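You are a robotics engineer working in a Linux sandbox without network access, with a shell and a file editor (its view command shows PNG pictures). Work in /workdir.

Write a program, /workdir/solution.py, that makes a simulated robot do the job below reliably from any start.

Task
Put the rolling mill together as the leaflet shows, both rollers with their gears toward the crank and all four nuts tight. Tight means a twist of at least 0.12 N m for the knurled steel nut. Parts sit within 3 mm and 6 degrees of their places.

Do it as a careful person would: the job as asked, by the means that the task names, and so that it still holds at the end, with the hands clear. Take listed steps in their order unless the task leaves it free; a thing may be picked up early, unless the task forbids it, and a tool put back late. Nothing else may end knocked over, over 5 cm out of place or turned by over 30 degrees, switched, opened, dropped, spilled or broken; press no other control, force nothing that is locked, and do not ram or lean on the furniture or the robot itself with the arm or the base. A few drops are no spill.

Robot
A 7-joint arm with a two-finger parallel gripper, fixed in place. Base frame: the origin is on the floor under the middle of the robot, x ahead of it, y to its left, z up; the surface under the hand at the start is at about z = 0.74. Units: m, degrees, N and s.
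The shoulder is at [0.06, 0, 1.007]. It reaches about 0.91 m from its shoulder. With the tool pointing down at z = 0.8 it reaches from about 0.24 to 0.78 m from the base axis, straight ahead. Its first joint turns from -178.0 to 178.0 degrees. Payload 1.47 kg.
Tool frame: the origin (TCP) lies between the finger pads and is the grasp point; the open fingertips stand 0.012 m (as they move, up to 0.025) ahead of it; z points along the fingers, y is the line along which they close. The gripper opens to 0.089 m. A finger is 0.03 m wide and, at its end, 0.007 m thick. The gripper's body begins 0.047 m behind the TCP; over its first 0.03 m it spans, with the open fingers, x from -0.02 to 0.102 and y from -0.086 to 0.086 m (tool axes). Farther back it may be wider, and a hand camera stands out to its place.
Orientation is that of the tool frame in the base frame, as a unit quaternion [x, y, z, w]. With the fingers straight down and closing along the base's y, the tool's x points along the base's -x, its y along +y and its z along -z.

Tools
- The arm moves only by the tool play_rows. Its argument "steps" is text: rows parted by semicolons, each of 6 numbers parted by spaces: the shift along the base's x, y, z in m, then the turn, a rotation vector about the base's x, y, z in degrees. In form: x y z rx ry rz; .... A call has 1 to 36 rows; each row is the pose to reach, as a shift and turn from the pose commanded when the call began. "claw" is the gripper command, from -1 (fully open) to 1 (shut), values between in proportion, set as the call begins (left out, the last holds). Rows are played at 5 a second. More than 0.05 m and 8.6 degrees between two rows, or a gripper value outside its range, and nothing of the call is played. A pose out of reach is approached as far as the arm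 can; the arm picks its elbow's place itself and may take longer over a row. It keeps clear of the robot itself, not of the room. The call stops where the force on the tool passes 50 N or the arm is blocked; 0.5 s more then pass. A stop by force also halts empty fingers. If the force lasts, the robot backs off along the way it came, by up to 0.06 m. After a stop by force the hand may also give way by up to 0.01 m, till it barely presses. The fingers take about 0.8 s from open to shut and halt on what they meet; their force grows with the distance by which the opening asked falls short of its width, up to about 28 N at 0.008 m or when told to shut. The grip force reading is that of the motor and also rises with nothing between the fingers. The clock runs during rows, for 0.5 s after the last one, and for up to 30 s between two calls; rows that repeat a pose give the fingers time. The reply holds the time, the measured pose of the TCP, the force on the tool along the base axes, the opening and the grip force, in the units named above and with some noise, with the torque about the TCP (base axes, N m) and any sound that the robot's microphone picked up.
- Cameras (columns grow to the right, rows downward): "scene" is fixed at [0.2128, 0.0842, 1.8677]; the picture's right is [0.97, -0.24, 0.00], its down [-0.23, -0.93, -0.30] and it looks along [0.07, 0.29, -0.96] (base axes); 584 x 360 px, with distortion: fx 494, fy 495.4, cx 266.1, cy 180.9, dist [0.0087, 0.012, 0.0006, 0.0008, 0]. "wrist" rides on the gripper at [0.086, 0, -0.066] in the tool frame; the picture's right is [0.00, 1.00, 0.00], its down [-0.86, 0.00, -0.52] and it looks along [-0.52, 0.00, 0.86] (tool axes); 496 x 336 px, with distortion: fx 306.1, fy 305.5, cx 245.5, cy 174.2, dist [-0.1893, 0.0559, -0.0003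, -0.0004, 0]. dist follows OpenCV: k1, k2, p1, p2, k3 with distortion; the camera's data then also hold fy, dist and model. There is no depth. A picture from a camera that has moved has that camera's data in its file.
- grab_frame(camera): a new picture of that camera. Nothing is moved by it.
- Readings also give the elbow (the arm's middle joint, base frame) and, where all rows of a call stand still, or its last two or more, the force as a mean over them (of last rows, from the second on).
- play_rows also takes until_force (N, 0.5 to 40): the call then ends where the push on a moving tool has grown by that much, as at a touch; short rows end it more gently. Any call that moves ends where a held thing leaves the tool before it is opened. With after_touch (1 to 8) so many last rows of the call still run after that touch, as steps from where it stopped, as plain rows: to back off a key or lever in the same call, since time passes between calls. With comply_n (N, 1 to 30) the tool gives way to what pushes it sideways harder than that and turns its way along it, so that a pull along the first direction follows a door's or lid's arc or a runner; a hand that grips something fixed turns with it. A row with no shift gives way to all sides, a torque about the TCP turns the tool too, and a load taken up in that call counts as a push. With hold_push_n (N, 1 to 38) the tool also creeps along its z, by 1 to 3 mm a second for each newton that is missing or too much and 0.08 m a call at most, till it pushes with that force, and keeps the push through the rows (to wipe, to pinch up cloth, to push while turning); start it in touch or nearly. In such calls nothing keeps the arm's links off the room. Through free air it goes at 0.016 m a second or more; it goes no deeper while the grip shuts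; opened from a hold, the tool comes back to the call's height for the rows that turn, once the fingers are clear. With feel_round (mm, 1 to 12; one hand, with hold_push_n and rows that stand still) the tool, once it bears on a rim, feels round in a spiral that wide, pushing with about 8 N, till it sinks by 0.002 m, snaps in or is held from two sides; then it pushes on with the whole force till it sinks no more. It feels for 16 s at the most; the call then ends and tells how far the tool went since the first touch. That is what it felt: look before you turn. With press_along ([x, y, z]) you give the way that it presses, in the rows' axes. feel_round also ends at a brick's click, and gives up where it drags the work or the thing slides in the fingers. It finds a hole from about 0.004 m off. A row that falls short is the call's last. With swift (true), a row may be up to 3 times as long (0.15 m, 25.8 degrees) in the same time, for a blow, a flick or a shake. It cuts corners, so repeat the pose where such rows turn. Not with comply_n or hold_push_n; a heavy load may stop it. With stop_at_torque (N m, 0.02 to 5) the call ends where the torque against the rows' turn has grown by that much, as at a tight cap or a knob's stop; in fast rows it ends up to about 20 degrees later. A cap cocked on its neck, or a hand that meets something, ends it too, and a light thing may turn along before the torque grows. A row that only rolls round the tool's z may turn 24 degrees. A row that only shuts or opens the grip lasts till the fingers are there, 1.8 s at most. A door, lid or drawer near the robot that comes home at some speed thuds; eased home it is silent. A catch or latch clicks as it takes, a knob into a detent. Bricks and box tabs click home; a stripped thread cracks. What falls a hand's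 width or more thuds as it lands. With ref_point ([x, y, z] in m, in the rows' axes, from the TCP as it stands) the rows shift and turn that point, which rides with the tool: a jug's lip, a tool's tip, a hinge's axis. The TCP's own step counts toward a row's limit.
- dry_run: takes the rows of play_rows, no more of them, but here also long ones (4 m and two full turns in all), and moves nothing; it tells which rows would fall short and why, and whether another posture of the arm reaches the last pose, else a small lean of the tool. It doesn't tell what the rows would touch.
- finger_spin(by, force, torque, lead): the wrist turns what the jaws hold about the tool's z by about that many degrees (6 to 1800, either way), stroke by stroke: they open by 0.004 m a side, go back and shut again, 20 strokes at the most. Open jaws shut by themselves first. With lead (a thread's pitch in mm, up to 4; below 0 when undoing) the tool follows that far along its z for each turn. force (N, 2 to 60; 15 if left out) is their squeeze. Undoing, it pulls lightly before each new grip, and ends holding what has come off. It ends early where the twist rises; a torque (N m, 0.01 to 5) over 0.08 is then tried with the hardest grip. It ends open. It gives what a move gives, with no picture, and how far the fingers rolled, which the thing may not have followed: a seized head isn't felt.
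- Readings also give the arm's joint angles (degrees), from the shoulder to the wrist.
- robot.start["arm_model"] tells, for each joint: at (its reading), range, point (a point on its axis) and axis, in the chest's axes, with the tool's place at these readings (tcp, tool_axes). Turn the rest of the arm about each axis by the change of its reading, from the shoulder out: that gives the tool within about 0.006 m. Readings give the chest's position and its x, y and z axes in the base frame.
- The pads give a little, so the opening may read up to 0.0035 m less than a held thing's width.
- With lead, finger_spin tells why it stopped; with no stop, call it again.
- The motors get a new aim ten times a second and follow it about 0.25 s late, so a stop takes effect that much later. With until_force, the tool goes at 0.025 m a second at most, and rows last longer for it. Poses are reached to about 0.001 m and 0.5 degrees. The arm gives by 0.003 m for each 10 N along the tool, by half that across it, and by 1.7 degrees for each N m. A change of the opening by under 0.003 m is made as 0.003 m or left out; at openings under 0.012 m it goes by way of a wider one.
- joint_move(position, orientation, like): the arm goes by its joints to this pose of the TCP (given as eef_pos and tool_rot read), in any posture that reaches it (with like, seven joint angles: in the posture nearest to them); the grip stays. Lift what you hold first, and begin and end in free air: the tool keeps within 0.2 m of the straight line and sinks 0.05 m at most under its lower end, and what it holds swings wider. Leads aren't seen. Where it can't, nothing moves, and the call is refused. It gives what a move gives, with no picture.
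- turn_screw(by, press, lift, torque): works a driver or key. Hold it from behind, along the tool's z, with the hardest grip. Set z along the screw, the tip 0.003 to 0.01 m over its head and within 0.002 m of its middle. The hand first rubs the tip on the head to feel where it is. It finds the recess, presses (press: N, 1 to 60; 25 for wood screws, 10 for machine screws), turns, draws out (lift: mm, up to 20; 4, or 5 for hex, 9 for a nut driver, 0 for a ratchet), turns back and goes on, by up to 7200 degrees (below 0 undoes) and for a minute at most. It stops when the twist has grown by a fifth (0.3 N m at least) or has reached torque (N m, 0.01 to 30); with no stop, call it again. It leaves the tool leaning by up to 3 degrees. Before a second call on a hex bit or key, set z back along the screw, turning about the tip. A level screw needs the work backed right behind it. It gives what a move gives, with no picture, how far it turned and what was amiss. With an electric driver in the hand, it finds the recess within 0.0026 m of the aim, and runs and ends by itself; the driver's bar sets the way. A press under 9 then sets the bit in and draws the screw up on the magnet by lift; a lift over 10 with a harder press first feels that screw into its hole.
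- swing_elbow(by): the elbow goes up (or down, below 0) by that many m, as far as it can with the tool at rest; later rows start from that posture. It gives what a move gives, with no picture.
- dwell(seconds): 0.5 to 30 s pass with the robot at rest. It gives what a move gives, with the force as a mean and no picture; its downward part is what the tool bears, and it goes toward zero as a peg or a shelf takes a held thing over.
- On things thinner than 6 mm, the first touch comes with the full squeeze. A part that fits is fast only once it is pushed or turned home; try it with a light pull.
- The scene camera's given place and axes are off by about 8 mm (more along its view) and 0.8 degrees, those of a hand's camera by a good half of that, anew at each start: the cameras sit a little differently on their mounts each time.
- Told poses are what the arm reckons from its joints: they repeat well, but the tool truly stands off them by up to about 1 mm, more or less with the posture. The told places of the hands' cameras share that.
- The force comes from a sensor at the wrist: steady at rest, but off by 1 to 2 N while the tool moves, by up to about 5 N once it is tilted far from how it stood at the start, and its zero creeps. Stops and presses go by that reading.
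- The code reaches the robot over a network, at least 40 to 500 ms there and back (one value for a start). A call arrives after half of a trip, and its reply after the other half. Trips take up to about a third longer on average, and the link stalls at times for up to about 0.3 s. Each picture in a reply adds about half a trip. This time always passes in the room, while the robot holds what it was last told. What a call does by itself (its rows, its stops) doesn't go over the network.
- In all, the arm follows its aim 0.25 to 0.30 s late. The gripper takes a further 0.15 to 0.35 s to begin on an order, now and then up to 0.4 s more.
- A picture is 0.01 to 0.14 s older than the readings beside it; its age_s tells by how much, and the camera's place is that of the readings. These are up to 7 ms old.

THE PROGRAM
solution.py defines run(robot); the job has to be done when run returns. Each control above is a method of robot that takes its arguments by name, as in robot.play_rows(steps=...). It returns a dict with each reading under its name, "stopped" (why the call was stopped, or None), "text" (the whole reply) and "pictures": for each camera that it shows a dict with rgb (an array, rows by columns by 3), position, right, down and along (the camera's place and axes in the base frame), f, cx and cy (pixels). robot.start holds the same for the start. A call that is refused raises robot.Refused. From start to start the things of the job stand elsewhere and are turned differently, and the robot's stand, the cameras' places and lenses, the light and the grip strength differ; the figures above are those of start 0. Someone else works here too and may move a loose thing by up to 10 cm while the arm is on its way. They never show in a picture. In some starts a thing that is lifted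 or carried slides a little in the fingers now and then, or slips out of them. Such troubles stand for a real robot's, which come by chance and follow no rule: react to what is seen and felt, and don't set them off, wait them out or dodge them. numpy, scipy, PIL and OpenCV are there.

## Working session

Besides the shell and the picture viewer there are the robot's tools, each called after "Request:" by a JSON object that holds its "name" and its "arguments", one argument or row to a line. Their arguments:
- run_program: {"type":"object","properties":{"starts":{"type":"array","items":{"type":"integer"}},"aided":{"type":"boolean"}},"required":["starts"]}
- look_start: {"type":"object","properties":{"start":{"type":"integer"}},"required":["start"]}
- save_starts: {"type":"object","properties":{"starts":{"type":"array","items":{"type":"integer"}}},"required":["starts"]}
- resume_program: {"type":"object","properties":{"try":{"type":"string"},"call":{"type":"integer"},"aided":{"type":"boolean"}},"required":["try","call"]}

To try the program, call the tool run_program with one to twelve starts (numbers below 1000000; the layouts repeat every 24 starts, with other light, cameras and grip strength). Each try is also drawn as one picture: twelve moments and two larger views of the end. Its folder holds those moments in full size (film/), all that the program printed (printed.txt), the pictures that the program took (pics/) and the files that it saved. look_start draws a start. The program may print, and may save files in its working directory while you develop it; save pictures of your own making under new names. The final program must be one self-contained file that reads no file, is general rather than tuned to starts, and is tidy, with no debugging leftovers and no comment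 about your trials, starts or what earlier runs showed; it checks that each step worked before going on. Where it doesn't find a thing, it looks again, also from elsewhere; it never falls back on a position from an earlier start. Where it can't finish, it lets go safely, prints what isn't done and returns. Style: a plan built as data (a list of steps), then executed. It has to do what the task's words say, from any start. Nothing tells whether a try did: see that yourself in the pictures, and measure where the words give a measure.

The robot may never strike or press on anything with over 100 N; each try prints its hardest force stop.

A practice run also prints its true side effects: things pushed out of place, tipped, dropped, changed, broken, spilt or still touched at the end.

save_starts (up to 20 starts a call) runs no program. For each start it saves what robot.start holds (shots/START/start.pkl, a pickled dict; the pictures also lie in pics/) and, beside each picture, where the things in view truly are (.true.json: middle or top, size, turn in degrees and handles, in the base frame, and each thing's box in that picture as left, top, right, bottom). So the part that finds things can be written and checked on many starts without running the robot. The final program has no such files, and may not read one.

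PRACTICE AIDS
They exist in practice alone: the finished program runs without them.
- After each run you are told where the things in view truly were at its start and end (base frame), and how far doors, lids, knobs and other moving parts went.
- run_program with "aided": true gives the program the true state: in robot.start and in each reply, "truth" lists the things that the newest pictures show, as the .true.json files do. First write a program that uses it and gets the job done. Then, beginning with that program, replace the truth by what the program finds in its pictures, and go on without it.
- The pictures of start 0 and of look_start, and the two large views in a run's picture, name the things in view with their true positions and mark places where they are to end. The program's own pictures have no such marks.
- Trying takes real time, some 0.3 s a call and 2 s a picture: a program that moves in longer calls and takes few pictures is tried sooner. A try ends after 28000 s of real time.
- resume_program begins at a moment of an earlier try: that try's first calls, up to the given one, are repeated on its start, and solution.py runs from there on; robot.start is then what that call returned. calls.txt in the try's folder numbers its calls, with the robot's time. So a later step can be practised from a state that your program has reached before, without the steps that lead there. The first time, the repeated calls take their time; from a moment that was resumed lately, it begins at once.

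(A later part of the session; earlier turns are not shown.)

```bash
cd /workdir && cat src/s5_arm.py src/s6_grasp.py src/s7_scout.py
```

```text
# ----------------------------------------------------------------------------- the arm

class Setback(Exception):
    """Something didn't work; it may be tried again."""


class Linkage:
    """The arm's kinematics, with its third joint kept at zero."""

    def __init__(self, start):
        model = start['arm_model']
        chest = pose_of(1000 * np.array(start['chest position']), np.array(start['chest axes']).T)
        self.told = np.array(model['at'])
        self.limits = np.array(model['range']) + (7, -7)
        self.limits[3], self.limits[5, 0] = (40, 160), 12
        self.points = carry(chest, 1000 * np.array(model['point']))
        self.axes = np.array(model['axis']) @ chest[:3, :3].T
        self.axes /= norm(self.axes, axis=1, keepdims=True)
        self.tool = chest @ pose_of(1000 * np.array(model['tcp']), Rotation.from_matrix(np.array(model['tool_axes']).T).as_matrix())
        self.shoulder = self.points[1]

    def forward(self, angles):
        """The tool's pose, and a point and the axis of each joint."""
        pose, points, axes = np.eye(4), [], []
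        for point, axis, angle in zip(self.points, self.axes, angles - self.told):
            points.append(carry(pose, point))
            axes.append(pose[:3, :3] @ axis)
            step = turn(axis, angle)
            step[:3, 3] = point - step[:3, :3] @ point
            pose = pose @ step
        return pose @ self.tool, np.array(points), np.array(axes)

    def solve(self, target):
        """Joint angles that reach the pose with room to spare, or None."""
        wrist = carry(target, -250 * Z) - self.shoulder
        if norm(wrist) > 730:
            return None
        angles = np.array([heading(wrist), 20, 0, 90, 0, 70, 0])
        angles[6] = heading(self.forward(angles)[0][:3, :3].T @ target[:3, 0])
        for _ in range(25):
            pose, points, axes = self.forward(angles)
            error = np.r_[target[:3, 3] - pose[:3, 3], 5 * rotation_vector(target @ inv(pose))]
            if norm(error) < 0.2:
                angles = (angles + 180) % 360 - 180
                return angles if ((angles > self.limits[:, 0]) & (angles < self.limits[:, 1])).all() else None
            slopes = np.r_[np.radians(np.cross(axes, pose[:3, 3] - points)).T, 5 * axes.T] * (np.arange(7) != 2)
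            change = slopes.T @ np.linalg.solve(slopes @ slopes.T + 0.02 * np.eye(6), error)
            angles = angles + change * min(1, 25 / abs(change).max())
        return None


class Arm:
    """Moves the tool and the jaws, and takes the wrist camera's pictures.

    `pose` is where the tool is; `aim`, from which rows count, is where it was told to be.
    """

    def __init__(self, robot):
        self.robot = robot
        self.linkage = Linkage(robot.start)
        self.read(robot.start)
        self.mount = inv(self.pose) @ camera_pose(robot.start['pictures']['wrist'])
        self.mounts, self.correction, self.wood = [], np.eye(4), None

    def read(self, reply):
        self.reply = reply
        self.pose = self.aim = pose_of(1000 * np.array(reply['eef_pos']), Rotation.from_quat(reply['tool_rot']).as_matrix())
        self.angles = np.array(reply['joint angles'])
        self.width = 1000 * reply['width']
        self.force = np.array(reply.get('mean force', reply['wrist_force']))

    def play(self, poses, **options):
        """Plays one row for each pose. Tells whether all were played."""
        start = self.aim
        rows = [np.r_[(pose - start)[:3, 3] / 1000, rotation_vector(pose @ inv(start))] for pose in poses]
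        self.read(self.robot.play_rows(steps=';'.join(' '.join(f'{x:.5f}' for x in row) for row in rows), **options))
        if "on the row's line" in (self.reply['stopped'] or ''):
            line = between([start] + poses, 0.1)
            self.aim = min(line, key=lambda pose: norm((pose - self.pose)[:3, 3]))
        elif not self.reply['stopped'] and 'out of reach' not in self.reply['text']:
            self.aim = poses[-1]
            return True
        return False

    def follow(self, path, step, **options):
        """Goes through the poses, `step` mm to a row at most. Tells whether it got to the last."""
        poses = between([self.aim, *path], step)
        return all(self.play(poses[k:k + 35] + poses[k:k + 35][-1:], **options) for k in range(0, len(poses), 35))

    def go(self, *path, step=20):
        if not self.follow(path, step):
            raise Setback('the arm was stopped: ' + (self.reply['stopped'] or 'out of reach'))

    def touches(self, pose, force, step):
        """Moves toward a pose till the push has grown by that force. Tells whether it did."""
        return not self.follow([pose], step, until_force=force)

    def swing(self, pose, angles):
        """Goes to a pose by the joints, in the posture nearest to those angles."""
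        self.read(self.robot.joint_move(position=(pose[:3, 3] / 1000).tolist(), like=angles.tolist(),
                                        orientation=Rotation.from_matrix(pose[:3, :3]).as_quat().tolist()))
        if self.reply['stopped']:
            raise Setback('the arm was stopped: ' + self.reply['stopped'])
        self.aim = pose

    def set_jaws(self, opening):
        self.play([self.aim], claw=1 - opening / 44.5)

    def look(self):
        picture = self.robot.grab_frame(camera='wrist')['pictures']['wrist']
        view = View(picture, self.correction, self.wood)
        self.mounts.append(inv(self.pose) @ view.told)
        mounts = np.array(self.mounts)
        self.mount = pose_of(np.median(mounts[:, :3, 3], axis=0), Rotation.from_matrix(mounts[:, :3, :3]).mean().as_matrix())
        self.pose = view.told @ inv(self.mount)
        view.hand = jaws(round(self.width)), self.pose
        view.raw = picture  #DEV
        return view


# ---------------------------------------------------------------------- choosing a grasp

SAFE_HEIGHT = 168


@dataclass(eq=False)
class Grasp:
    """The tool's pose in a part's frame, and the jaws' width when shut and when open."""
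    tool: np.ndarray
    width: float
    opening: float
    cost: float
    rough: bool

    @property
    def hand(self):
        return WRIST + jaws(self.opening)


@dataclass(eq=False)
class Stance:
    """Where the tool takes or leaves a part; it comes down from `hover` by way of `via`, and goes back so."""
    part: np.ndarray
    tool: np.ndarray
    via: np.ndarray
    hover: np.ndarray
    cost: float


class Space:
    """The surfaces of things, to keep clear of."""

    def __init__(self, things):
        points = np.vstack([carry(pose, solid.cloud) for shape, pose in things for solid in shape])
        self.tree = cKDTree(points, leafsize=32, balanced_tree=False, compact_nodes=False)

    def clearance(self, shape, pose, enough=5):
        least, back = enough, inv(pose)
        middles = carry(pose, np.array([solid.frame[:3, 3] for solid in shape]))
        for solid, middle in zip(shape, middles):
            near = self.tree.query_ball_point(middle, solid.radius + least, return_sorted=False)
            if near:
                least = min(least, solid.distance(carry(back, self.tree.data[near])).min())
            if least < 0:
                break
        return least


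@functools.cache
def surface_of(kind):
    return Space([(kind.shape, np.eye(4))])


def grasps_at(kind, grip, angle, aside, deep, askew=(0, 0, 0)):
    """The sound grasps, with wide and with narrow jaws, from that side of a grip, that far off its middle and that deep."""
    tip, rough = fingertip(grip.width), grip.rough or any(askew)
    tool = grip.frame @ turn(Y, angle) @ turn(np.array(askew, float), 1) @ shift(aside, 0, deep - tip)
    held = carry(inv(tool), grip.points)[:, ::2] - (0, tip)
    held = held[(abs(held[:, 0]) < 14.5) & (held[:, 1] < -0.5) & (held[:, 1] > -32)]
    if len(held) == 0 or norm(np.ptp(held, axis=0)) < 4.5 or held[:, 1].min() > -4:
        return []
    lever = norm(carry(inv(tool), kind.middle)[::2] - (0, tip) - held.mean(0))
    cost = 12 / norm(np.ptp(held, axis=0)) + 8 / -held[:, 1].min() + (lever / 18) ** 2 + abs(aside) / 25
    cost += 1.5 * (grip is not kind.grips[0]) + 4 * rough
    openings = min(grip.width + max(8, 0.3 * grip.width), 88), grip.width + 4.5
    return [Grasp(tool, grip.width, opening, cost + 2 * rank, rough) for rank, opening in enumerate(openings)
            if surface_of(kind).clearance(WRIST + jaws(opening), tool @ shift(0, 0, tip - fingertip(opening))) > 1]


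@functools.cache
def grasps_of(kind):
    """An even spread of the ways to hold a kind of part."""
    ways = itertools.product(kind.grips, range(0, 360, 15), (0, -5, 5, -11, 11, -17, 17, -25, 25), (-8, -3, 0, 2, 4, 6, 9, 12))
    return [grasp for way in ways for grasp in grasps_at(kind, *way)]


def odd_grasps(kind, chance):
    """Rough grasps drawn by chance from between those of the even spread, for a part in a tight corner."""
    ways = chance.uniform((0, -25, -8, -8, 0, -8), (360, 25, 12, 8, 0, 8), (8000, 6))
    return [grasp for way in ways for grasp in grasps_at(kind, chance.choice(kind.grips), *way[:3], way[3:])]


@functools.cache
def hand_corners(width, opening):
    points = hull_of(jaws(width) + jaws(opening) + WRIST, np.eye(4))
    return points[ConvexHull(points).vertices]


class Site:
    """A place where a part is taken from or put; it tells how the arm can hold the part there.

    Its role is 'source', 'stop' (on the table, on the way) or 'seat' (on the mill).
    """

    def __init__(self, role, kind, pose, space, level, linkage):
        self.role, self.kind, self.space, self.level, self.linkage = role, kind, space, level, linkage
        self.poses = np.array([pose @ turn(Z, angle) for angle in range(0, 360, kind.symmetry)])
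        self.guesses, self.stance = functools.cache(self.guesses), functools.cache(self.stance)

    def guesses(self, grasp):
        """A least cost for each of the part's like poses, from the tool's lean and heading alone."""
        tools = self.poses @ grasp.tool
        lean = np.degrees(np.arccos(np.clip(-tools[:, 2, 2], -1, 1)))
        outward = (tools[:, :2, 3] - self.linkage.shoulder[:2]) / norm(tools[0, :2, 3] - self.linkage.shoulder[:2])
        lowest = (tools[:, 2, :3] @ hand_corners(grasp.width, grasp.opening).T).min(1) + tools[:, 2, 3]
        costs = (lean / 35) ** 2 + 8 * tools[:, 2, 1] ** 2 + 0.3 * (1 - (tools[:, :2, 0] * outward).sum(1))
        allowed = (lean < 92) & (lowest > self.level + 1.4) & (not (grasp.rough and self.role == 'seat'))
        return np.where(allowed, costs, np.inf)

    def stance(self, grasp):
        """The best stance for a grasp, or None."""
        best, guesses = None, self.guesses(grasp)
        for k in np.argsort(guesses):
            if guesses[k] >= (best.cost - 0.1 if best else np.inf):
                break
            stance = self.try_stance(grasp, self.poses[k], guesses[k])
            if stance and (not best or stance.cost < best.cost):
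                best = stance
        return best

    def try_stance(self, grasp, part, cost):
        for drop in range(0, 28, 3) if self.role == 'seat' and self.kind.slides else (0,):
            tool = shift(0, 0, drop) @ part @ grasp.tool
            room = self.space.clearance(grasp.hand, tool)
            if room > (1.5 if self.role == 'seat' else 0.8):
                break
        else:
            return None
        angles = self.posture(tool)
        if angles is None:
            return None
        cost += drop / 12 + max(abs(angles[6]) - 140, 0) / 30 + max(30 - angles[5], 0) / 20
        rise = self.level + SAFE_HEIGHT - min(hull_of(grasp.hand, tool)[:, 2].min(), hull_of(self.kind.shape, part)[:, 2].min() + drop)
        for rank, (via, hover) in enumerate(self.ways_out(tool, rise)):
            if self.posture(via @ tool) is not None and self.posture(hover @ tool) is not None:
                least = self.room_along(grasp, part, tool, between([np.eye(4), via], 8) + between([via, hover], 15))
                if least > 0.8:
                    return Stance(part, tool, via @ tool, hover @ tool, cost + 3 * max(1 - min(room, least) / 4, 0) + min(rank, 1))
        return None

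    def ways_out(self, tool, rise):
        """Pairs of shifts for the tool, first to a point on the way and then to its hover; the plainest first."""
        ways, pulls = [min(60, rise) * Z], [0]
        if self.role == 'source':
            ways += [-length * tool[:3, 2] + 5 * Z for length in (55, 110)]
            ways += [length * np.cross(tool[:3, 1], Z) + 8 * Z for length in (-30, 30, -60, 60)]
            ways += [length * tool[:3, 1] + 28 * Z for length in (-40, 40)]
            pulls += [0.07 * (self.linkage.shoulder - tool[:3, 3])[:2]]
        return [(shift(way), shift(way[:2] + pull, rise)) for pull in pulls for way in ways]

    def posture(self, tool):
        """Joint angles for a pose, or None where there are none or the forearm would come too near to something."""
        angles = self.linkage.solve(tool)
        if angles is None:
            return None
        joints = self.linkage.forward(angles)[1]
        forearm = np.linspace(joints[3], joints[5], 8)
        return angles if min(*self.space.tree.query(forearm, distance_upper_bound=76)[0], forearm[-1, 2] - self.level) > 75 else None

    def room_along(self, grasp, part, tool, steps):
        """The least room that the hand has on its way out; none if the part itself would catch."""
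        least = np.inf
        snug = min(self.space.clearance(self.kind.shape, shift(0, 0, 8) @ part) - 0.5, 1)
        for step in steps:
            least = min(least, self.space.clearance(grasp.hand, step @ tool))
            if least < 0.8 or surface_of(self.kind).clearance(jaws(grasp.opening), grasp.tool @ inv(tool) @ step @ tool, 1) < 0.5:
                return 0
            if self.role == 'source' and self.space.clearance(self.kind.shape, step @ part, 2) < snug:
                return 0
        return least


def transfer(source, target, grasps, limit):
    """The cheapest of the grasps, under a limit, that suits both sites: (cost, grasp), or None."""
    bounds = [grasp.cost + source.guesses(grasp).min() + target.guesses(grasp).min() for grasp in grasps]
    best = None
    for k in np.argsort(bounds):
        if bounds[k] >= limit - 0.3:
            break
        if source.stance(grasps[k]) and target.stance(grasps[k]):
            cost = grasps[k].cost + source.stance(grasps[k]).cost + target.stance(grasps[k]).cost
            if cost < limit:
                best, limit = (cost, grasps[k]), cost
    return best


def cheapest(source, targets, limit, grasps=None):
    """Of targets given with their onward costs, the best to go to: (whole cost, target, grasp), or None."""
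    moves = [(onward + found[0], target, found[1]) for onward, target in targets
             if (found := transfer(source, target, grasps or grasps_of(source.kind), limit))]
    return min(moves, key=lambda move: move[0], default=None)


# ------------------------------------------------------------------------ looking round

MILL_VIEWS = [(135, 260, 0), (90, 200, 0), (90, 260, 31), (30, 260, 0), (-30, 260, 0), (-90, 260, 31), (-90, 200, 0), (-135, 260, 0)]
BENCH_VIEWS = [(0, -130), (210, -130), (420, -130), (420, 110), (210, 110), (0, 110), (-210, 110), (-420, 110), (-420, -130), (-210, -130)]
TABLE_GUESS = 740


def waypoints(corners, step):
    """Joint angles along straight lines from corner to corner, the first left out."""
    return [a + (b - a) * t for a, b in itertools.pairwise(corners)
            for t in np.linspace(0, 1, int(np.ceil((abs(b - a) / step).max())) + 1)[1:]]


def spot_mill(view):
    """The mill's pose as a single view shows it, or None."""
    masked = view.blind | grown(view.silhouette(*view.hand), 12)
    best = LIKELY, None
    for play, area, middle in blobs(view, 'green', masked)[:3]:
        spot = shift(view.on_level(middle, TABLE_GUESS + BASE_TOP) - BASE_TOP * Z)
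        if 0.55 < area / max(view.silhouette(MILL_BASE, spot).sum(), 1) < 2:
            found = match(view, {'green': MILL_BASE}, [spot @ turn(Z, yaw) for yaw in range(0, 360, 6)], play, masked)
            best = max(best, found, key=lambda pair: pair[0])
    log('spot_mill', best[0])  #DEV
    return best[1]


class Scout:
    """Carries the hand from place to place over the bench, and finds what lies there."""

    def __init__(self, robot):
        self.robot, self.arm = robot, Arm(robot)
        self.bench, self.load = None, None

    def space(self, but=None):
        return Space(self.bench.things(but) + [(TRAY, self.bench.mill)])

    def room(self, space, tool):
        """How far the hand, with its load, would be from the things, and how high over the table."""
        pieces = [(jaws(89) + WRIST, tool)] + ([(self.load.kind.shape, tool @ self.load.pose)] if self.load else [])
        return (min(space.clearance(*piece, 20) for piece in pieces),
                min(hull_of(*piece)[:, 2].min() for piece in pieces) - self.bench.level)

    def travel(self, goal, opening=None):
        """Swings the tool to a pose by its joints, drawn up as far as the mill and the leaflet need."""
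        linkage, space = self.arm.linkage, Space(self.bench.fixtures)
        start, end = self.arm.angles, linkage.solve(goal)
        if end is None:
            raise Setback('a pose is out of reach')
        needed = np.minimum(self.room(space, linkage.forward(start)[0]), self.room(space, goal)).clip(max=(20, SAFE_HEIGHT)) - 3
        for raised in (0, 3, 6, 10, 15, 22, 30):
            lift = raised * np.array([0, -1, 0, 0, 0, 1, 0])
            corners = [start, start + lift, end + lift, end]
            if all((self.room(space, linkage.forward(angles)[0]) >= needed).all() for angles in waypoints(corners, 4)):
                if opening and abs(opening - self.arm.width) > 1:
                    self.arm.set_jaws(opening)
                for angles in waypoints(corners, np.array([40] * 6 + [360]))[:-1]:
                    self.arm.swing(linkage.forward(angles)[0], angles)
                self.arm.swing(goal, end)
                log('travel', raised, 'J', self.arm.angles, 'dJ %.0f' % abs(self.arm.angles - end).max(), 'err', show(inv(goal) @ self.arm.pose), quiet=True)  #DEV
                return
        raise Setback('there is no clear way for the hand')

    def look_at(self, point, ways):
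        """A view of the point in the first feasible way (heading, distance, tilt of the tool), or None."""
        space = Space(self.bench.fixtures)
        for yaw, distance, tilt in ways:
            axes = turn(Z, yaw) @ turn(Y, -tilt) @ turn(X, 180)
            camera = axes @ self.arm.mount
            tool = shift(point - distance * camera[:3, 2] - camera[:3, 3]) @ axes
            if self.arm.linkage.solve(tool) is not None and (np.array(self.room(space, tool)) > (15, SAFE_HEIGHT - 3)).all():
                self.travel(tool, 89)
                return self.arm.look()
        return None

    def look_down(self, point, distance, yaw=None):
        """A view of the point from as straight above as the arm can get."""
        outward = heading(point - self.arm.linkage.shoulder)
        yaws = [outward if yaw is None else yaw, outward, outward + 60, outward - 60]
        return self.look_at(point, [(yaw, distance, tilt) for tilt in (31, 40, 20, 50, 10, 60, 70) for yaw in yaws])

    def find_mill(self):
        """Finds the mill, first roughly and then from all round, which also tells how the wrist camera sits."""
        arm, home = self.arm, self.arm.angles
        for swing in (0, -30, 30, -60, 60):
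            if swing:
                angles = home + swing * np.eye(7)[0]
                arm.swing(arm.linkage.forward(angles)[0], angles)
            mill = spot_mill(View(self.robot.grab_frame(camera='scene')['pictures']['scene']))
            mill = spot_mill(arm.look()) if mill is None else mill
            if mill is not None:
                self.bench = Bench(mill)
                view = self.look_down(mill[:3, 3], 360)
                mill = view and spot_mill(view)
                if mill is not None:
                    break
        else:
            raise Setback('the mill is not to be seen')
        arm.wood = wood_colour(view.rgb)
        self.bench = Bench(fit(view, MILL, mill, 'xyc', (8, 5, 3), colour='green')[0])
        mill = self.bench.mill
        views = [self.look_at(carry(mill, np.array([10, 0, 200 - distance / 2])), [(heading(mill[:3, 1]) + yaw, distance, tilt)])
                 for yaw, distance, tilt in MILL_VIEWS]
        self.views = [view for view in views if view]
        (mill,), _ = calibrate(self.views, [(MILL_BASE, mill)], (30, 20, 12, 8), 'green')
        (mill,), share = calibrate(self.views, [(MILL, mill)], (6, 4, 3, 2, 1.5))
        self.bench, arm.correction = Bench(mill), inv(self.views[0].told) @ self.views[0].pose
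        log('mill', show(mill), 'share %.2f' % share, 'views', len(self.views), 'mount', show(arm.correction))  #DEV
        if share < 0.4:
            raise Setback('the pictures of the mill do not agree')

    def sweep(self, offset=(0, 0)):
        points = [carry(self.bench.mill, np.r_[np.add(place, offset), 0]) for place in BENCH_VIEWS]
        views = [self.look_down(point, 330, heading(self.bench.mill[:3, 1])) for point in points]
        return [view for view in views if view]

    def survey(self):
        """Finds the leaflet and the parts, and makes the mill's pose finer with the help of their edges."""
        views = self.sweep()
        for final in (False, True):
            if not self.bench.find_leaflet(views):
                raise Setback('the leaflet is not to be seen')
            for view in views + self.views:
                self.bench.update(view)
            if not final:
                crisp = [part.thing for part in self.bench.loose if part.kind in (TALL_BEARING, LOW_BEARING, CAP, BRIDGE)]
                poses, share = calibrate(views + self.views, [(MILL, self.bench.mill)] + crisp, (3, 2, 1.5, 1.5))
                self.bench, self.arm.correction = Bench(poses[0]), inv(views[0].told) @ views[0].pose
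        log('mill', show(self.bench.mill), 'share %.2f' % share, 'views', len(views), 'mount', show(self.arm.correction))  #DEV
        log('parts', [sum(part.kind is kind for part in self.bench.loose) for kind in KINDS])  #DEV
```

```bash
cd /workdir && cat src/s8_fitter.py src/s9_plan.py src/devtools.py build.py
```

```text
# ------------------------------------------------------------------------ fitting parts

FAIR_COST = 12.5
SEARCH = np.vstack([circle(0, 2), circle(0.4, 5), circle(0.9, 7), circle(1.6, 10)])


@dataclass(eq=False)
class Move:
    """One carry of a part, from where it lies to its seat or to a stop on the table."""
    part: Part
    source: Site
    target: Site
    grasp: Grasp


class Planner(Scout):
    """Chooses which part to move, where to and how to hold it."""

    def __init__(self, robot):
        super().__init__(robot)
        self.chance = np.random.default_rng(0)

    def site(self, role, kind, pose, space):
        return Site(role, kind, pose, space, self.bench.level, self.arm.linkage)

    def candidates(self, kind):
        """The loose parts of a kind, each freshly seen; sweeps the bench again when they run out."""
        bench, tried = self.bench, []
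        for offset in (None, (0, 0), (-100, 60)):
            for view in self.sweep(offset) if offset else []:
                bench.update(view)
            for _ in range(8):
                parts = [part for part in bench.loose if part.kind is kind and all(norm(part.middle - point) > 6 for point in tried)]
                if not parts:
                    break
                point = min(parts, key=lambda part: norm(part.middle - bench.mill[:3, 3]) - 300 * part.score).middle
                view = self.look_down(point, 290)
                if view:
                    bench.update(view)
                tried.append(point)
                yield from [part for part in bench.loose if part.kind is kind and norm(part.middle - point) < 6]

    def free_spot(self, space):
        """The place on the table that best combines room round it with easy reach."""
        spots = carry(self.bench.mill, np.array(list(itertools.product(range(-400, 451, 15), range(-185, 101, 15), [0]))))
        room = space.tree.query(spots)[0]
        reach = norm((spots - self.arm.linkage.shoulder)[:, :2], axis=1)
        return spots[(np.minimum(room, 100) - abs(reach - 470) / 5).argmax()]

    def stops(self, kind, space):
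        """Sites for each way in which a part can rest on a free spot."""
        spot, sites = self.free_spot(space), []
        for rest in kind.rests:
            part = Part(kind, shift(spot - carry(rest, kind.middle) * (1, 1, 0)) @ rest)
            sites += [self.site('stop', kind, part.turned(yaw), space) for yaw in range(0, part.period, 45)]
        return sites

    def move_toward(self, part, place):
        """The move that brings a part to its place, or to a stop on the way there; or None."""
        space = self.space(but=part)
        source = self.site('source', part.kind, part.pose, space)
        frontier = [(0, self.site('seat', part.kind, place, space))]
        stops, targets = self.stops(part.kind, space), []
        for _ in range(3):
            if found := cheapest(source, frontier, FAIR_COST):
                return Move(part, source, *found[1:])
            targets += frontier
            onward = {stop: cheapest(stop, frontier, FAIR_COST) for stop in stops}
            frontier = [(found[0], stop) for stop, found in onward.items() if found]
            stops = [stop for stop in stops if not onward[stop]]
        found = cheapest(source, targets + frontier, 3 * FAIR_COST)
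        return found and Move(part, source, *found[1:])

    def move_aside(self, part, grasps):
        """The move that brings a part to a free spot with one of those grasps, or None."""
        space = self.space(but=part)
        source = self.site('source', part.kind, part.pose, space)
        found = cheapest(source, [(0, stop) for stop in self.stops(part.kind, space)], 4 * FAIR_COST, grasps)
        return found and Move(part, source, *found[1:])

    def moves(self, kind, place):
        """Moves that help to get a part of that kind to its place, or None for each that fails; the plainest first."""
        for part in self.candidates(kind):
            yield self.move_toward(part, place)
            for _ in range(4):
                yield self.move_aside(part, odd_grasps(kind, self.chance))
            for other in sorted(self.bench.loose, key=lambda other: norm(other.middle - part.middle)):
                if 0 < norm(other.middle - part.middle) < 130:
                    yield self.move_aside(other, grasps_of(other.kind))


class Fitter(Planner):
    """Takes parts from the table and fits them. Its load is a part with its pose in the tool's frame."""

    def __init__(self, robot):
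        super().__init__(robot)
        self.grasp, self.held_width, self.gripped = None, 0, None
        self.centres, self.way_out, self.in_doubt = [], [], False

    def approach(self, part, stance, grasp):
        """Brings the open jaws round a part, with a last look at it on the way down."""
        arm, bench, kind = self.arm, self.bench, part.kind
        self.travel(stance.hover, grasp.opening)
        self.way_out = [stance.via, stance.hover]
        if arm.touches(stance.via, 10, 5):
            raise Setback(f'something is in the way to the {kind.name}')
        view, tool = arm.look(), stance.tool
        masked = covered(view, bench.things(but=part))
        if agreement(view, kind.patches, part.pose, masked)[1] > 0.6:
            seen = bench.settle(view, part, masked, play=12)
            log(' low look', seen.middle - part.middle, 'score %.2f' % seen.score, quiet=True)  #DEV
            picture(view, 'low', [seen.thing])  #DEV
            if seen.score < 0.3 or norm(seen.middle - part.middle) > 6:
                raise Setback(f'the {kind.name} is not where it was')
            tool = seen.pose @ inv(part.pose) @ tool
        self.way_out.insert(0, between([tool, stance.via], 14)[0])
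        if arm.touches(self.way_out[0], 8, 5) or arm.touches(tool, 5, 2.5) and norm((arm.pose - tool)[:3, 3]) > 2:
            raise Setback(f'something is in the way of the {kind.name}')

    def take(self, part, stance, grasp):
        """Grips a part, measures how it sits in the jaws and lifts it."""
        arm, kind = self.arm, part.kind
        self.approach(part, stance, grasp)
        arm.set_jaws(0)
        arm.play([arm.aim])
        if not -4.5 - 9 * grasp.rough < arm.width - grasp.width < 1.5 + 6 * grasp.rough:
            arm.set_jaws(grasp.opening)
            raise Setback(f'the jaws did not get the {kind.name}')
        view = arm.look()
        pose = arm.pose @ shift(0, np.median(self.centres or 0), 0) @ inv(grasp.tool)
        pose[2, 3] = stance.part[2, 3]
        if kind in (TALL_BEARING, LOW_BEARING, CAP) and grasp.width < 30 and not grasp.rough:
            pose, share = fit(view, kind.shape, pose, 'xy', (6, 4, 3, 2, 1.5), turn(Z, heading(arm.pose[:3, 1])), kind.colour, [view.hand])
            self.centres.append((inv(arm.pose) @ pose @ grasp.tool)[1, 3])
        elif not grasp.rough:
            pose, share = fit(view, kind.shape, pose, 'y', (6, 4, 3, 2, 1.5), turn(Z, heading(arm.pose[:3, 1])), kind.colour, [view.hand])
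        log(' gripped w %.1f' % arm.width, 'F', arm.force, 'in hand', show(inv(arm.pose) @ pose @ grasp.tool)[:3], 'share %.2f' % (0 if grasp.rough else share), quiet=True)  #DEV
        picture(view, 'grip', [(kind.shape, pose)])  #DEV
        self.load, self.grasp, self.held_width = Part(kind, inv(arm.pose) @ pose), grasp, arm.width
        self.gripped = self.seen_in_hand(view)[0]
        self.bench.loose.remove(part)
        arm.go(shift(0, 0, 4) @ arm.aim, self.way_out[0], step=4)
        self.rise()

    def rise(self):
        """Takes the tool back up by the way that it came down."""
        path = [pose for pose in self.way_out if pose[2, 3] > self.arm.aim[2, 3] + 1]
        if path:
            self.arm.go(*path)
        self.way_out = []

    def seen_in_hand(self, view):
        """The load's pose in the tool's frame as a view shows it, and the share of its edges found."""
        kind, tool = self.load.kind, self.arm.pose
        sight = carry(tool, self.load.middle) - view.pose[:3, 3]
        axes = pose_of(axes=Rotation.align_vectors([tool[:3, 1], sight], [Y, Z], [np.inf, 1])[0].as_matrix())
        pose, share = fit(view, kind.shape, tool @ self.load.pose, 'xb', (8, 6, 4, 3, 2, 1.5), axes, None, [view.hand])
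        return inv(tool) @ pose, share

    def check_hold(self):
        if self.arm.width < self.held_width - 5 - 8 * self.grasp.rough:
            raise Setback(f'the {self.load.kind.name} slipped out of the jaws')

    def lower(self, seat, entry):
        """Lets the load down over its guide, met at `entry` mm above the seat, feeling its way."""
        arm, offsets, offset, lowest = self.arm, iter(SEARCH), 0 * Z, np.inf
        if arm.touches(shift(0, 0, entry + 2.5) @ seat, 8, 5):
            raise Setback(f'something is in the way of the {self.load.kind.name}')
        while True:
            height = (arm.aim - seat)[2, 3]
            depth, force, step = (4, 8, 4) if 8 < height < entry - 16 else (max(entry - 18 if height > 8 else 0, 3) - 5, 5, 1.5)
            touched = arm.touches(shift(offset + depth * Z) @ seat, force, step)
            self.check_hold()
            height = (arm.pose - seat)[2, 3]
            log('  lower', 'touch' if touched else 'free', 'h %.1f' % height, 'entry %.0f' % entry, 'F', arm.force, 'aim', offset[:2], 'off', (arm.pose - seat)[:2, 3], quiet=True)  #DEV
            if height < 1.5:
                return
            if touched:
                if height < lowest - 3:
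                    offsets, lowest = iter(SEARCH), height
                offset = next(offsets, None)
                if offset is None:
                    raise Setback(f'the {self.load.kind.name} does not go down to its seat')
                arm.go(shift(offset + (height + 2) * Z) @ seat)

    def let_go(self):
        self.arm.set_jaws(self.grasp.opening)
        self.load = None
        self.arm.go(shift(0, 0, 15) @ self.arm.aim, step=5)
        self.rise()

    def set_down(self, stance):
        """Lowers the load till it meets the table, and leaves it there."""
        kind = self.load.kind
        self.travel(stance.hover)
        self.way_out = [stance.hover]
        self.arm.go(shift(0, 0, 45) @ stance.tool)
        self.arm.touches(shift(0, 0, -1) @ stance.tool, 4, 2.5)
        log('  set down h %.1f' % (self.arm.pose - stance.tool)[2, 3], quiet=True)  #DEV
        self.let_go()
        self.bench.loose.append(Part(kind, stance.part))

    def put_on(self, stance, entry):
        """Lowers the load onto the mill, aimed by a last look at both, and leaves it there."""
        arm, bench, kind = self.arm, self.bench, self.load.kind
        drop = (stance.tool @ inv(self.grasp.tool) - stance.part)[2, 3]
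        place = shift(0, 0, drop) @ stance.part
        self.travel(stance.hover)
        self.check_hold()
        view = arm.look()
        seen, share = self.seen_in_hand(view)
        log(' over: w %.1f' % arm.width, 'slid', carry(seen, kind.middle) - carry(self.gripped, kind.middle), 'turn %.1f' % show(seen @ inv(self.gripped))[4], 'share %.2f' % share, quiet=True)  #DEV
        mill, share = fit(view, MILL, bench.mill, 'xy', (3, 2, 1.5), others=[view.hand, (kind.shape, arm.pose @ self.load.pose)] + [part.thing for part in bench.fitted])
        log(' mill seen', (mill - bench.mill)[:2, 3], 'share %.2f' % share, quiet=True)  #DEV
        picture(view, 'over', [(kind.shape, arm.pose @ self.load.pose), (MILL, bench.mill)])  #DEV
        if share > 0.4 and norm(mill - bench.mill) < 1.5:
            place = mill @ inv(bench.mill) @ place
        seat = place @ inv(self.load.pose)
        self.way_out = [shift(0, 0, (stance.hover - seat)[2, 3]) @ seat]
        arm.go(shift(0, 0, min(entry - drop + 20, (stance.hover - seat)[2, 3])) @ seat)
        self.lower(seat, entry - drop)
        self.let_go()

    def seated(self, part):
        """Whether the part is to be seen at its place on the mill, from one side or another."""
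        outward = heading(self.bench.mill[:3, 1])
        for yaw in (0, -60, 60):  #DEV
            view = self.look_at(part.middle, [(outward + 180 + yaw, 220, 0), (outward + yaw, 220, 0), (outward + yaw, 260, 60)])  #DEV
            if view: picture(view, 'check', [part.thing])  #DEV
        return not self.in_doubt

    def fit_part(self, kind, place, entry):
        """Brings a part to its place on the mill; it meets its guide with its origin at the height `entry`."""
        fitted, carries = Part(kind, self.bench.mill @ place), 0
        done = self.in_doubt and self.seated(fitted)
        while not done:
            move = next(filter(None, self.moves(kind, fitted.pose)), None)
            if move is None or carries == 6:
                raise Setback(f'there is no {kind.name} that the hand can bring to its place')
            carries += 1
            log(move.part.kind.name, 'at', carry(inv(self.bench.mill), move.part.middle).round(), 'direct' if move.target.role == 'seat' else 'RELOCATE', 'w%d/%d' % (move.grasp.width, move.grasp.opening), 'lean %.0f/%.0f' % tuple(angle_between(-site.stance(move.grasp).tool[:3, 2], Z) for site in (move.source, move.target)), quiet=True)  #DEV
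            self.take(move.part, move.source.stance(move.grasp), move.grasp)
            if move.target.role == 'stop':
                self.set_down(move.target.stance(move.grasp))
                continue
            self.put_on(move.target.stance(move.grasp), entry - place[2, 3])
            self.in_doubt = False
            done = self.seated(fitted)
            if not done:
                raise Setback(f'the {kind.name} is not in its place')
        self.bench.fitted.append(fitted)
        self.in_doubt = False

    def screw_on(self, place):
        """Sets a nut on its post, unless it is there already, and spins it down till the twist rises."""
        arm, bench = self.arm, self.bench
        if norm((inv(bench.mill) @ bench.fitted[-1].pose - place)[:2, 3]) > 1:
            self.fit_part(NUT, place, POST_TOP)
        nut = bench.fitted[-1]
        outward = heading(nut.middle - arm.linkage.shoulder)
        tool = shift(carry(nut.pose, (NUT_LENGTH - 12 + fingertip(21)) * Z)) @ turn(Z, outward) @ turn(X, 180)
        self.way_out = [shift(0, 0, 40) @ tool]
        self.travel(self.way_out[0], 32)
        arm.go(shift(0, 0, 16) @ tool)
        if arm.touches(tool, 5, 2):
            raise Setback('the jaws do not get round the nut')
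        for _ in range(4):
            arm.read(self.robot.finger_spin(by=1800, force=15, torque=NUT_TWIST, lead=NUT_PITCH))
            log('  spin', arm.reply['fingers rolled'], 'dz %.1f' % (arm.pose - tool)[2, 3], 'w %.1f' % arm.width, arm.reply['text'].split('\n')[-1], quiet=True)  #DEV
            if 'rose to the torque' in arm.reply['text']:
                break
        else:
            raise Setback('the nut does not get tight')
        nut.pose[2, 3] = bench.level + BRIDGE_TOP
        arm.go(shift(0, 0, 15) @ arm.aim, step=5)
        self.rise()

    def recover(self):
        """Gets the hand back up, sets down what it still holds, and looks for what it lost."""
        arm = self.arm
        self.in_doubt = self.in_doubt or bool(self.load)
        arm.play([arm.aim] * 3)
        if self.bench is None:
            return
        if self.load: picture(arm.look(), 'trouble', [(self.load.kind.shape, arm.pose @ self.load.pose)])  #DEV
        self.way_out = self.way_out or [shift(0, 0, SAFE_HEIGHT - self.room(self.space(), arm.pose)[1]) @ arm.aim]
        self.rise()
        if self.load and arm.width < self.held_width - 5 - 8 * self.grasp.rough:
            self.load = None
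            for view in self.sweep():
                self.bench.update(view)
        elif self.load:
            stances = [stop.stance(self.grasp) for stop in self.stops(self.load.kind, self.space())]
            self.set_down(min(filter(None, stances), key=lambda stance: stance.cost))


# ----------------------------------------------------------------------------- the plan

SIDES = (-45, 45)
ATTEMPTS = 4

PLAN = [
    ('find the mill', Fitter.find_mill),
    ('find the parts', Fitter.survey),
    *[('fit a tall bearing', Fitter.fit_part, TALL_BEARING, shift(x, 0, BASE_TOP), POST_TOP) for x in SIDES],
    ('lay in the lower roller', Fitter.fit_part, ROLLER, shift(0, 0, 50) @ LYING, 68),
    *[('fit a spring', Fitter.fit_part, SPRING, shift(x, y, 50), POST_TOP) for x, y in POSTS],
    *[('fit a low bearing', Fitter.fit_part, LOW_BEARING, shift(x, 0, 70), POST_TOP) for x in SIDES],
    ('lay in the upper roller', Fitter.fit_part, ROLLER, shift(0, 0, 86) @ LYING, 104),
    *[('fit a bearing cap', Fitter.fit_part, CAP, shift(x, 0, 86), POST_TOP) for x in SIDES],
    ('fit the bridge', Fitter.fit_part, BRIDGE, shift(0, 0, 104), POST_TOP),
    *[('screw on a nut', Fitter.screw_on, shift(x, y, 125)) for x, y in POSTS],
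    *[('fit a small gear', Fitter.fit_part, SMALL_GEAR, shift(x, 0, BRIDGE_TOP), 142) for x in SIDES],
    ('fit the large gear', Fitter.fit_part, LARGE_GEAR, shift(0, 0, BRIDGE_TOP), 128),
]


def run(robot):
    robot = dev_robot(robot)  #DEV
    fitter = Fitter(robot)
    for number, (name, action, *details) in enumerate(PLAN):
        if dev_step(fitter, number, name):  #DEV
            continue  #DEV
        for attempt in range(ATTEMPTS):
            try:
                if attempt:
                    fitter.recover()
                action(fitter, *details)
                break
            except (Setback, robot.Refused) as setback:
                print(f'Trying to {name}: {setback}.')
                log('  SETBACK', setback, quiet=True)  #DEV
        else:
            print('Not done:', '; '.join(step[0] for step in PLAN[number:]) + '.')
            return
    print('The rolling mill is together.')
import pickle, base64, time, os
np.set_printoptions(precision=2, suppress=True, linewidth=200)
_T0 = time.time(); _STEP = [0, 0]; _LOG = []
def log(*a, quiet=False):
    line = ' '.join(str(x) for x in a)
    with open('log.txt', 'a') as f: f.write(line + '\n')
    if not quiet: print(line)
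def show(T): return np.r_[T[:3, 3], rotation_vector(T)]
def picture(view, tag, items):
    _STEP[1] += 1
    name = 'dbg_%02d_%03d_%s' % (_STEP[0], _STEP[1], tag)
    log('   pic', name, quiet=True)
    with open('views.pkl', 'ab') as f:
        pickle.dump((name, {**view.raw, 'rgb': cv2.imencode('.png', np.asarray(view.raw['rgb']))[1]}, view.pose, view.hand[1], _F[0].arm.width, _F[0].arm.wood, [([i for i, k in enumerate(KINDS) if k.shape is sh], T) for sh, T in items], _dump(_F[0])), f)
def _part(p): return p and (KINDS.index(p.kind), p.pose, p.score, p.sharpness)
def _unpart(t): return t and Part(KINDS[t[0]], *t[1:])
def _dump(f):
    b = f.bench
    return dict(mill=b.mill, sheet=b.fixtures[1][1] if len(b.fixtures) > 1 else None, loose=[_part(p) for p in b.loose], fitted=[_part(p) for p in b.fitted],
                load=_part(f.load), centres=getattr(f, 'centres', None), mounts=f.arm.mounts, mount=f.arm.mount, correction=f.arm.correction, wood=f.arm.wood)
def _restore(f, d):
    f.bench = b = Bench(d['mill'])
    if d['sheet'] is not None: b.fixtures += [(SHEET, d['sheet']), (SHEET_FOOT, d['sheet'] @ turn(X, SHEET_LEAN))]
    b.loose = [_unpart(t) for t in d['loose']]; b.fitted = [_unpart(t) for t in d['fitted']]; f.load = _unpart(d['load'])
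    f.centres = list(d.get('centres') or [])
    f.arm.mounts, f.arm.mount, f.arm.correction, f.arm.wood = list(d['mounts']), d['mount'], d['correction'], d['wood']
_F = [None]; _CALLS = [0]
class _Counting:
    def __init__(self, robot): self._r = robot; self.Refused = robot.Refused; self.start = robot.start
    def __getattr__(self, name):
        fn = getattr(self._r, name)
        def call(**k):
            _CALLS[0] += 1
            r = fn(**k)
            if r.get('stopped') and 'as much as was asked' not in r['stopped'] and 'rose to the torque' not in r['stopped'] or 'sound' in r.get('text', ''): log('      !', _CALLS[0], name, r.get('stopped'), [l for l in r['text'].split('\n') if 'sound' in l], quiet=True)
            return r
        return call
def dev_robot(robot):
    robot = _Counting(robot)
    if RESUME:
        robot.start = {**RESUME['start'], **{k: v for k, v in robot._r.play_rows(steps='0 0 0 0 0 0').items() if k != 'pictures'}}
        _CALLS[0] = RESUME['calls'] + 1
    return robot
def dev_step(f, number, name):
    _F[0] = f; _STEP[0] = number
    if RESUME and number < RESUME['step']: return True
    if RESUME and number == RESUME['step']: _restore(f, RESUME['state'])
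    if STOP_AT is not None and number >= STOP_AT: return True
    log('== step', number, name, 'call', _CALLS[0], 'clock', f.arm.reply['clock'], 'real %.0f' % (time.time() - _T0), quiet=True)
    if f.bench:
        start = {k: v for k, v in f.robot.start.items() if k in ('arm_model', 'chest position', 'chest axes')}
        start['pictures'] = {'wrist': {k: v for k, v in f.robot.start['pictures']['wrist'].items() if k != 'rgb'}}
        with open('states.pkl', 'ab') as o: pickle.dump(dict(step=number, calls=_CALLS[0], state=_dump(f), start=start), o)
    return False
"""build.py [final] [resume=runs/NNN_startS:step] [stop=N]"""
import sys,glob,pickle,base64,re
args=dict((a.split('=')+[''])[:2] for a in sys.argv[1:])
src=''.join(open(f).read() for f in sorted(glob.glob('/workdir/src/s[0-9]_*.py')))
if 'final' in args:
    src=''.join(l for l in src.splitlines(True) if '#DEV' not in l)
else:
    res='None'
    if 'resume' in args:
        d,step=args['resume'].split(':');f=open(d+'/states.pkl','rb')
        while True:
            st=pickle.load(f)
            if st['step']==int(step): break
        res="pickle.loads(base64.b64decode(%r))"%base64.b64encode(pickle.dumps(st))
        print('resume at call',st['calls'])
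    src+='\n'+open('/workdir/src/devtools.py').read()+f"RESUME={res}\nSTOP_AT={args.get('stop')}\n"
open('/workdir/solution.py','w').write(src)
compile(src,'solution.py','exec');print(len(src.splitlines()),'lines')
```

```bash
cd /workdir && cat sm.py dv.py dev.py | head -120; ls runs runs/015_start25 runs/015_start25/film
```

```text
"""sm.py run... : terse list of the unusual events in the logs"""
import sys,re
for run in sys.argv[1:]:
    print('##',run);step='';n=0;what=''
    for l in open(run+'/log.txt').read().splitlines()+['== end']:
        l=re.sub(r'\s+',' ',l).strip()
        if l.startswith('lower touch'): n+=1;last=l.split(' F ')[0];continue
        if l.startswith('lower'): continue
        if n>=8: print(' ',step,what,'touches',n,last)
        n=0
        if l.startswith('=='): step=l.split()[2] if len(l.split())>2 else '';continue
        if ' at [' in l:
            what=l.split(' at ')[0]
            if 'RELOCATE' in l or 'w80' in l: print(' ',step,l)
        elif l.startswith('over:'):
            v=[float(x) for x in re.findall(r'-?\d+\.\d*',l)]
            if max(map(abs,v[1:4]))>0.8 or abs(v[4])>(8 if what in('nut','spring') else 3): print(' ',step,what,l)
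        elif l.startswith('low look'):
            v=[float(x) for x in re.findall(r'-?\d+\.\d*',l)]
            if max(map(abs,v[:2]))>2 or v[3]<.55: print(' ',step,what,l)
        elif l.startswith(('SETBACK','!','set down')): print(' ',step,what,l[:170])
"""dv.py run out cols name-substring... : overlays of logged views"""
from dev import *
def records(run):
    out=[];f=open(run+'/views.pkl','rb')
    while True:
        try: out.append(pickle.load(f))
        except EOFError: return out
def rebuild(run,r):
    name,num,pose,tool,width,wood,items,st=r
    v=View({**num,'rgb':cv2.imdecode(num['rgb'],1)},wood=wood);v.pose=pose;v.hand=(jaws(round(width)),tool)
    return v,[(KINDS[k[0]].shape if k else MILL,T) for k,T in items]
if __name__=='__main__':
    run=sys.argv[1];ims=[]
    for r in records(run):
        if any(a in r[0] for a in sys.argv[4:]):
            v,items=rebuild(run,r);ims.append(label(overlay(v,items,1.5 if int(sys.argv[3])<3 else 1,others=[v.hand]),r[0]))
    grid(ims,int(sys.argv[3]),sys.argv[2])
import glob,json,pickle,os,time,sys
import cv2
src="".join(open(f).read() for f in sorted(glob.glob("/workdir/src/s[0-9]_*.py")))+"\ndef log(*a,**k): pass\ndef picture(*a): pass\n"
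exec(compile(src,'all.py','exec'))
np.set_printoptions(precision=2,suppress=True,linewidth=170)
def load(path):
    p=json.load(open(path.replace('.png','.json')));p['rgb']=cv2.imread(path)[:,:,::-1].copy();return p
def truth(s):
    out={}
    for f in glob.glob(f'/workdir/shots/{s}/pics/*.true.json'):
        t=json.load(open(f));t=t['things'] if isinstance(t,dict) else t
        for x in t: out[(x['name'],tuple(x.get('centre',x.get('top',[0]))))]=x
    return list(out.values())
def overlay(view,items,sc=2,roi=None,others=()):
    im=cv2.resize(np.clip(255*(view.rgb[:,:,::-1]/255.)**.8,0,255).astype(np.uint8),None,fx=sc,fy=sc,interpolation=cv2.INTER_CUBIC)
    for so,T in items:
        keep=[s.crisp for s in so]
        for s in so:s.crisp=1
        uv=outline(view,so,T,others)[1]
        for s,k in zip(so,keep):s.crisp=k
        for p in (uv+.5)*sc-.5: cv2.circle(im,(int(round(p[0])),int(round(p[1]))),1 if sc>2.5 else 0,(255,0,255),-1)
    if roi is not None:
        x,y,w,h=[int(v*sc) for v in roi]; im=cv2.getRectSubPix(im,(w,h),(x,y))
    return im
def grid(ims,cols,out):
    H=max(i.shape[0] for i in ims);W=max(i.shape[1] for i in ims)
    ims=[cv2.copyMakeBorder(i,0,H-i.shape[0],0,W-i.shape[1],0) for i in ims]
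    while len(ims)%cols: ims.append(ims[0]*0)
    cv2.imwrite(out,np.vstack([np.hstack(ims[i:i+cols]) for i in range(0,len(ims),cols)]))
def label(im,t,y=12):
    cv2.putText(im,str(t),(2,y),0,0.42,(0,255,255),1);return im
def show(T): return np.r_[T[:3,3],rotation_vector(T)]
MOUNT=pose_of((86,0,-66),Rotation.from_matrix(np.array([[0,1,0],[-.856,0,-.517],[-.517,0,.856]]).T).as_matrix())
def survey_views(s):
    M,cal=pickle.load(open('/workdir/cal.pkl','rb'))[s]
    fs=sorted(glob.glob(f'/workdir/runs/008_start{s}/pics/*_wrist.png'))[1:]
    wood=wood_colour(View(load(fs[2])).rgb)
    V=[View(load(f),cal,wood) for f in fs]
    for v in V:
        v.tool=v.told@inv(MOUNT); v.hand=(jaws(89),v.tool)
    return M,V
def faces(obs,shape,reach=2,colour=None,pose_free=''):
    """obs: list of (view,pose,others). Offsets of each solid's faces (outward +), robust LS."""
    for i,so in enumerate(shape):
        A=[];b=[];W=[]
        for v,T,others in obs:
            keep=[s.crisp for s in shape]
            for s in shape:s.crisp=0
            so.crisp=1
            pts,px,n,w=outline(v,shape,T,others)
            for s,k in zip(shape,keep):s.crisp=k
            if len(pts)<3: continue
            off,cl=seek_edges(v,px,n,reach,colour,v.silhouette(shape,T) if colour else None)
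            L=carry(so.back,pts);D=[]
            if isinstance(so,Box):
                for a in range(3):
                    for sg in(-1,1): D.append((abs(L[:,a]-sg*so.half[a])<1e-6)[:,None]*np.eye(3)[a]*sg)
            else:
                D=[L*(1,1,0)/so.half[0],(abs(L[:,2]+so.half[2])<1e-6)[:,None]*-Z,(abs(L[:,2]-so.half[2])<1e-6)[:,None]*Z,0*L+X,0*L+Y]
            A.append(np.array([((v.pixels(pts+.01*d@so.frame[:3,:3].T,T)-px)*n).sum(1)/.01 for d in D]).T);b.append(off);W.append(cl)
        if not A: continue
        A=np.vstack(A);b=np.concatenate(b);W=np.concatenate(W)
        x=solve(A,b,W,reach/3,.3)
        print(' ',type(so).__name__,so.frame[:3,3],so.half,'d(-x+x-y+y-z+z)' if isinstance(so,Box) else 'd(r,bot,top,x,y)',x,'n',len(b),'res %.2f'%np.median(abs(b-A@x)))

NAMES={'tall bronze bearing':TALL_BEARING,'low brass bearing':LOW_BEARING,'dark bearing cap':CAP,'red spring':SPRING,'small brass gear':SMALL_GEAR,'large gear with handle':LARGE_GEAR,'green top bridge':BRIDGE,'steel roller':ROLLER}
runs:
002_start1
003_start0
004_start0
005_start3
006_start3
007_start3
008_start0
008_start1
008_start10
008_start11
008_start2
008_start3
008_start4
008_start5
008_start6
008_start7
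008_start8
008_start9
009_start0
010_start0
011_start0
012_start0
013_start0
014_start1
014_start2
014_start3
014_start4
015_start10
015_start11
015_start25
015_start5
015_start6
015_start7
015_start8
015_start9

runs/015_start25:
calls.txt
film
film.png
log.txt
pics
printed.txt
solution.py
states.pkl
views.pkl

runs/015_start25/film:
00_0s.png
01_34s.png
02_109s.png
03_188s.png
04_266s.png
05_384s.png
06_545s.png
07_747s.png
08_1027s.png
09_1321s.png
10_1606s.png
11_1866s.png
```

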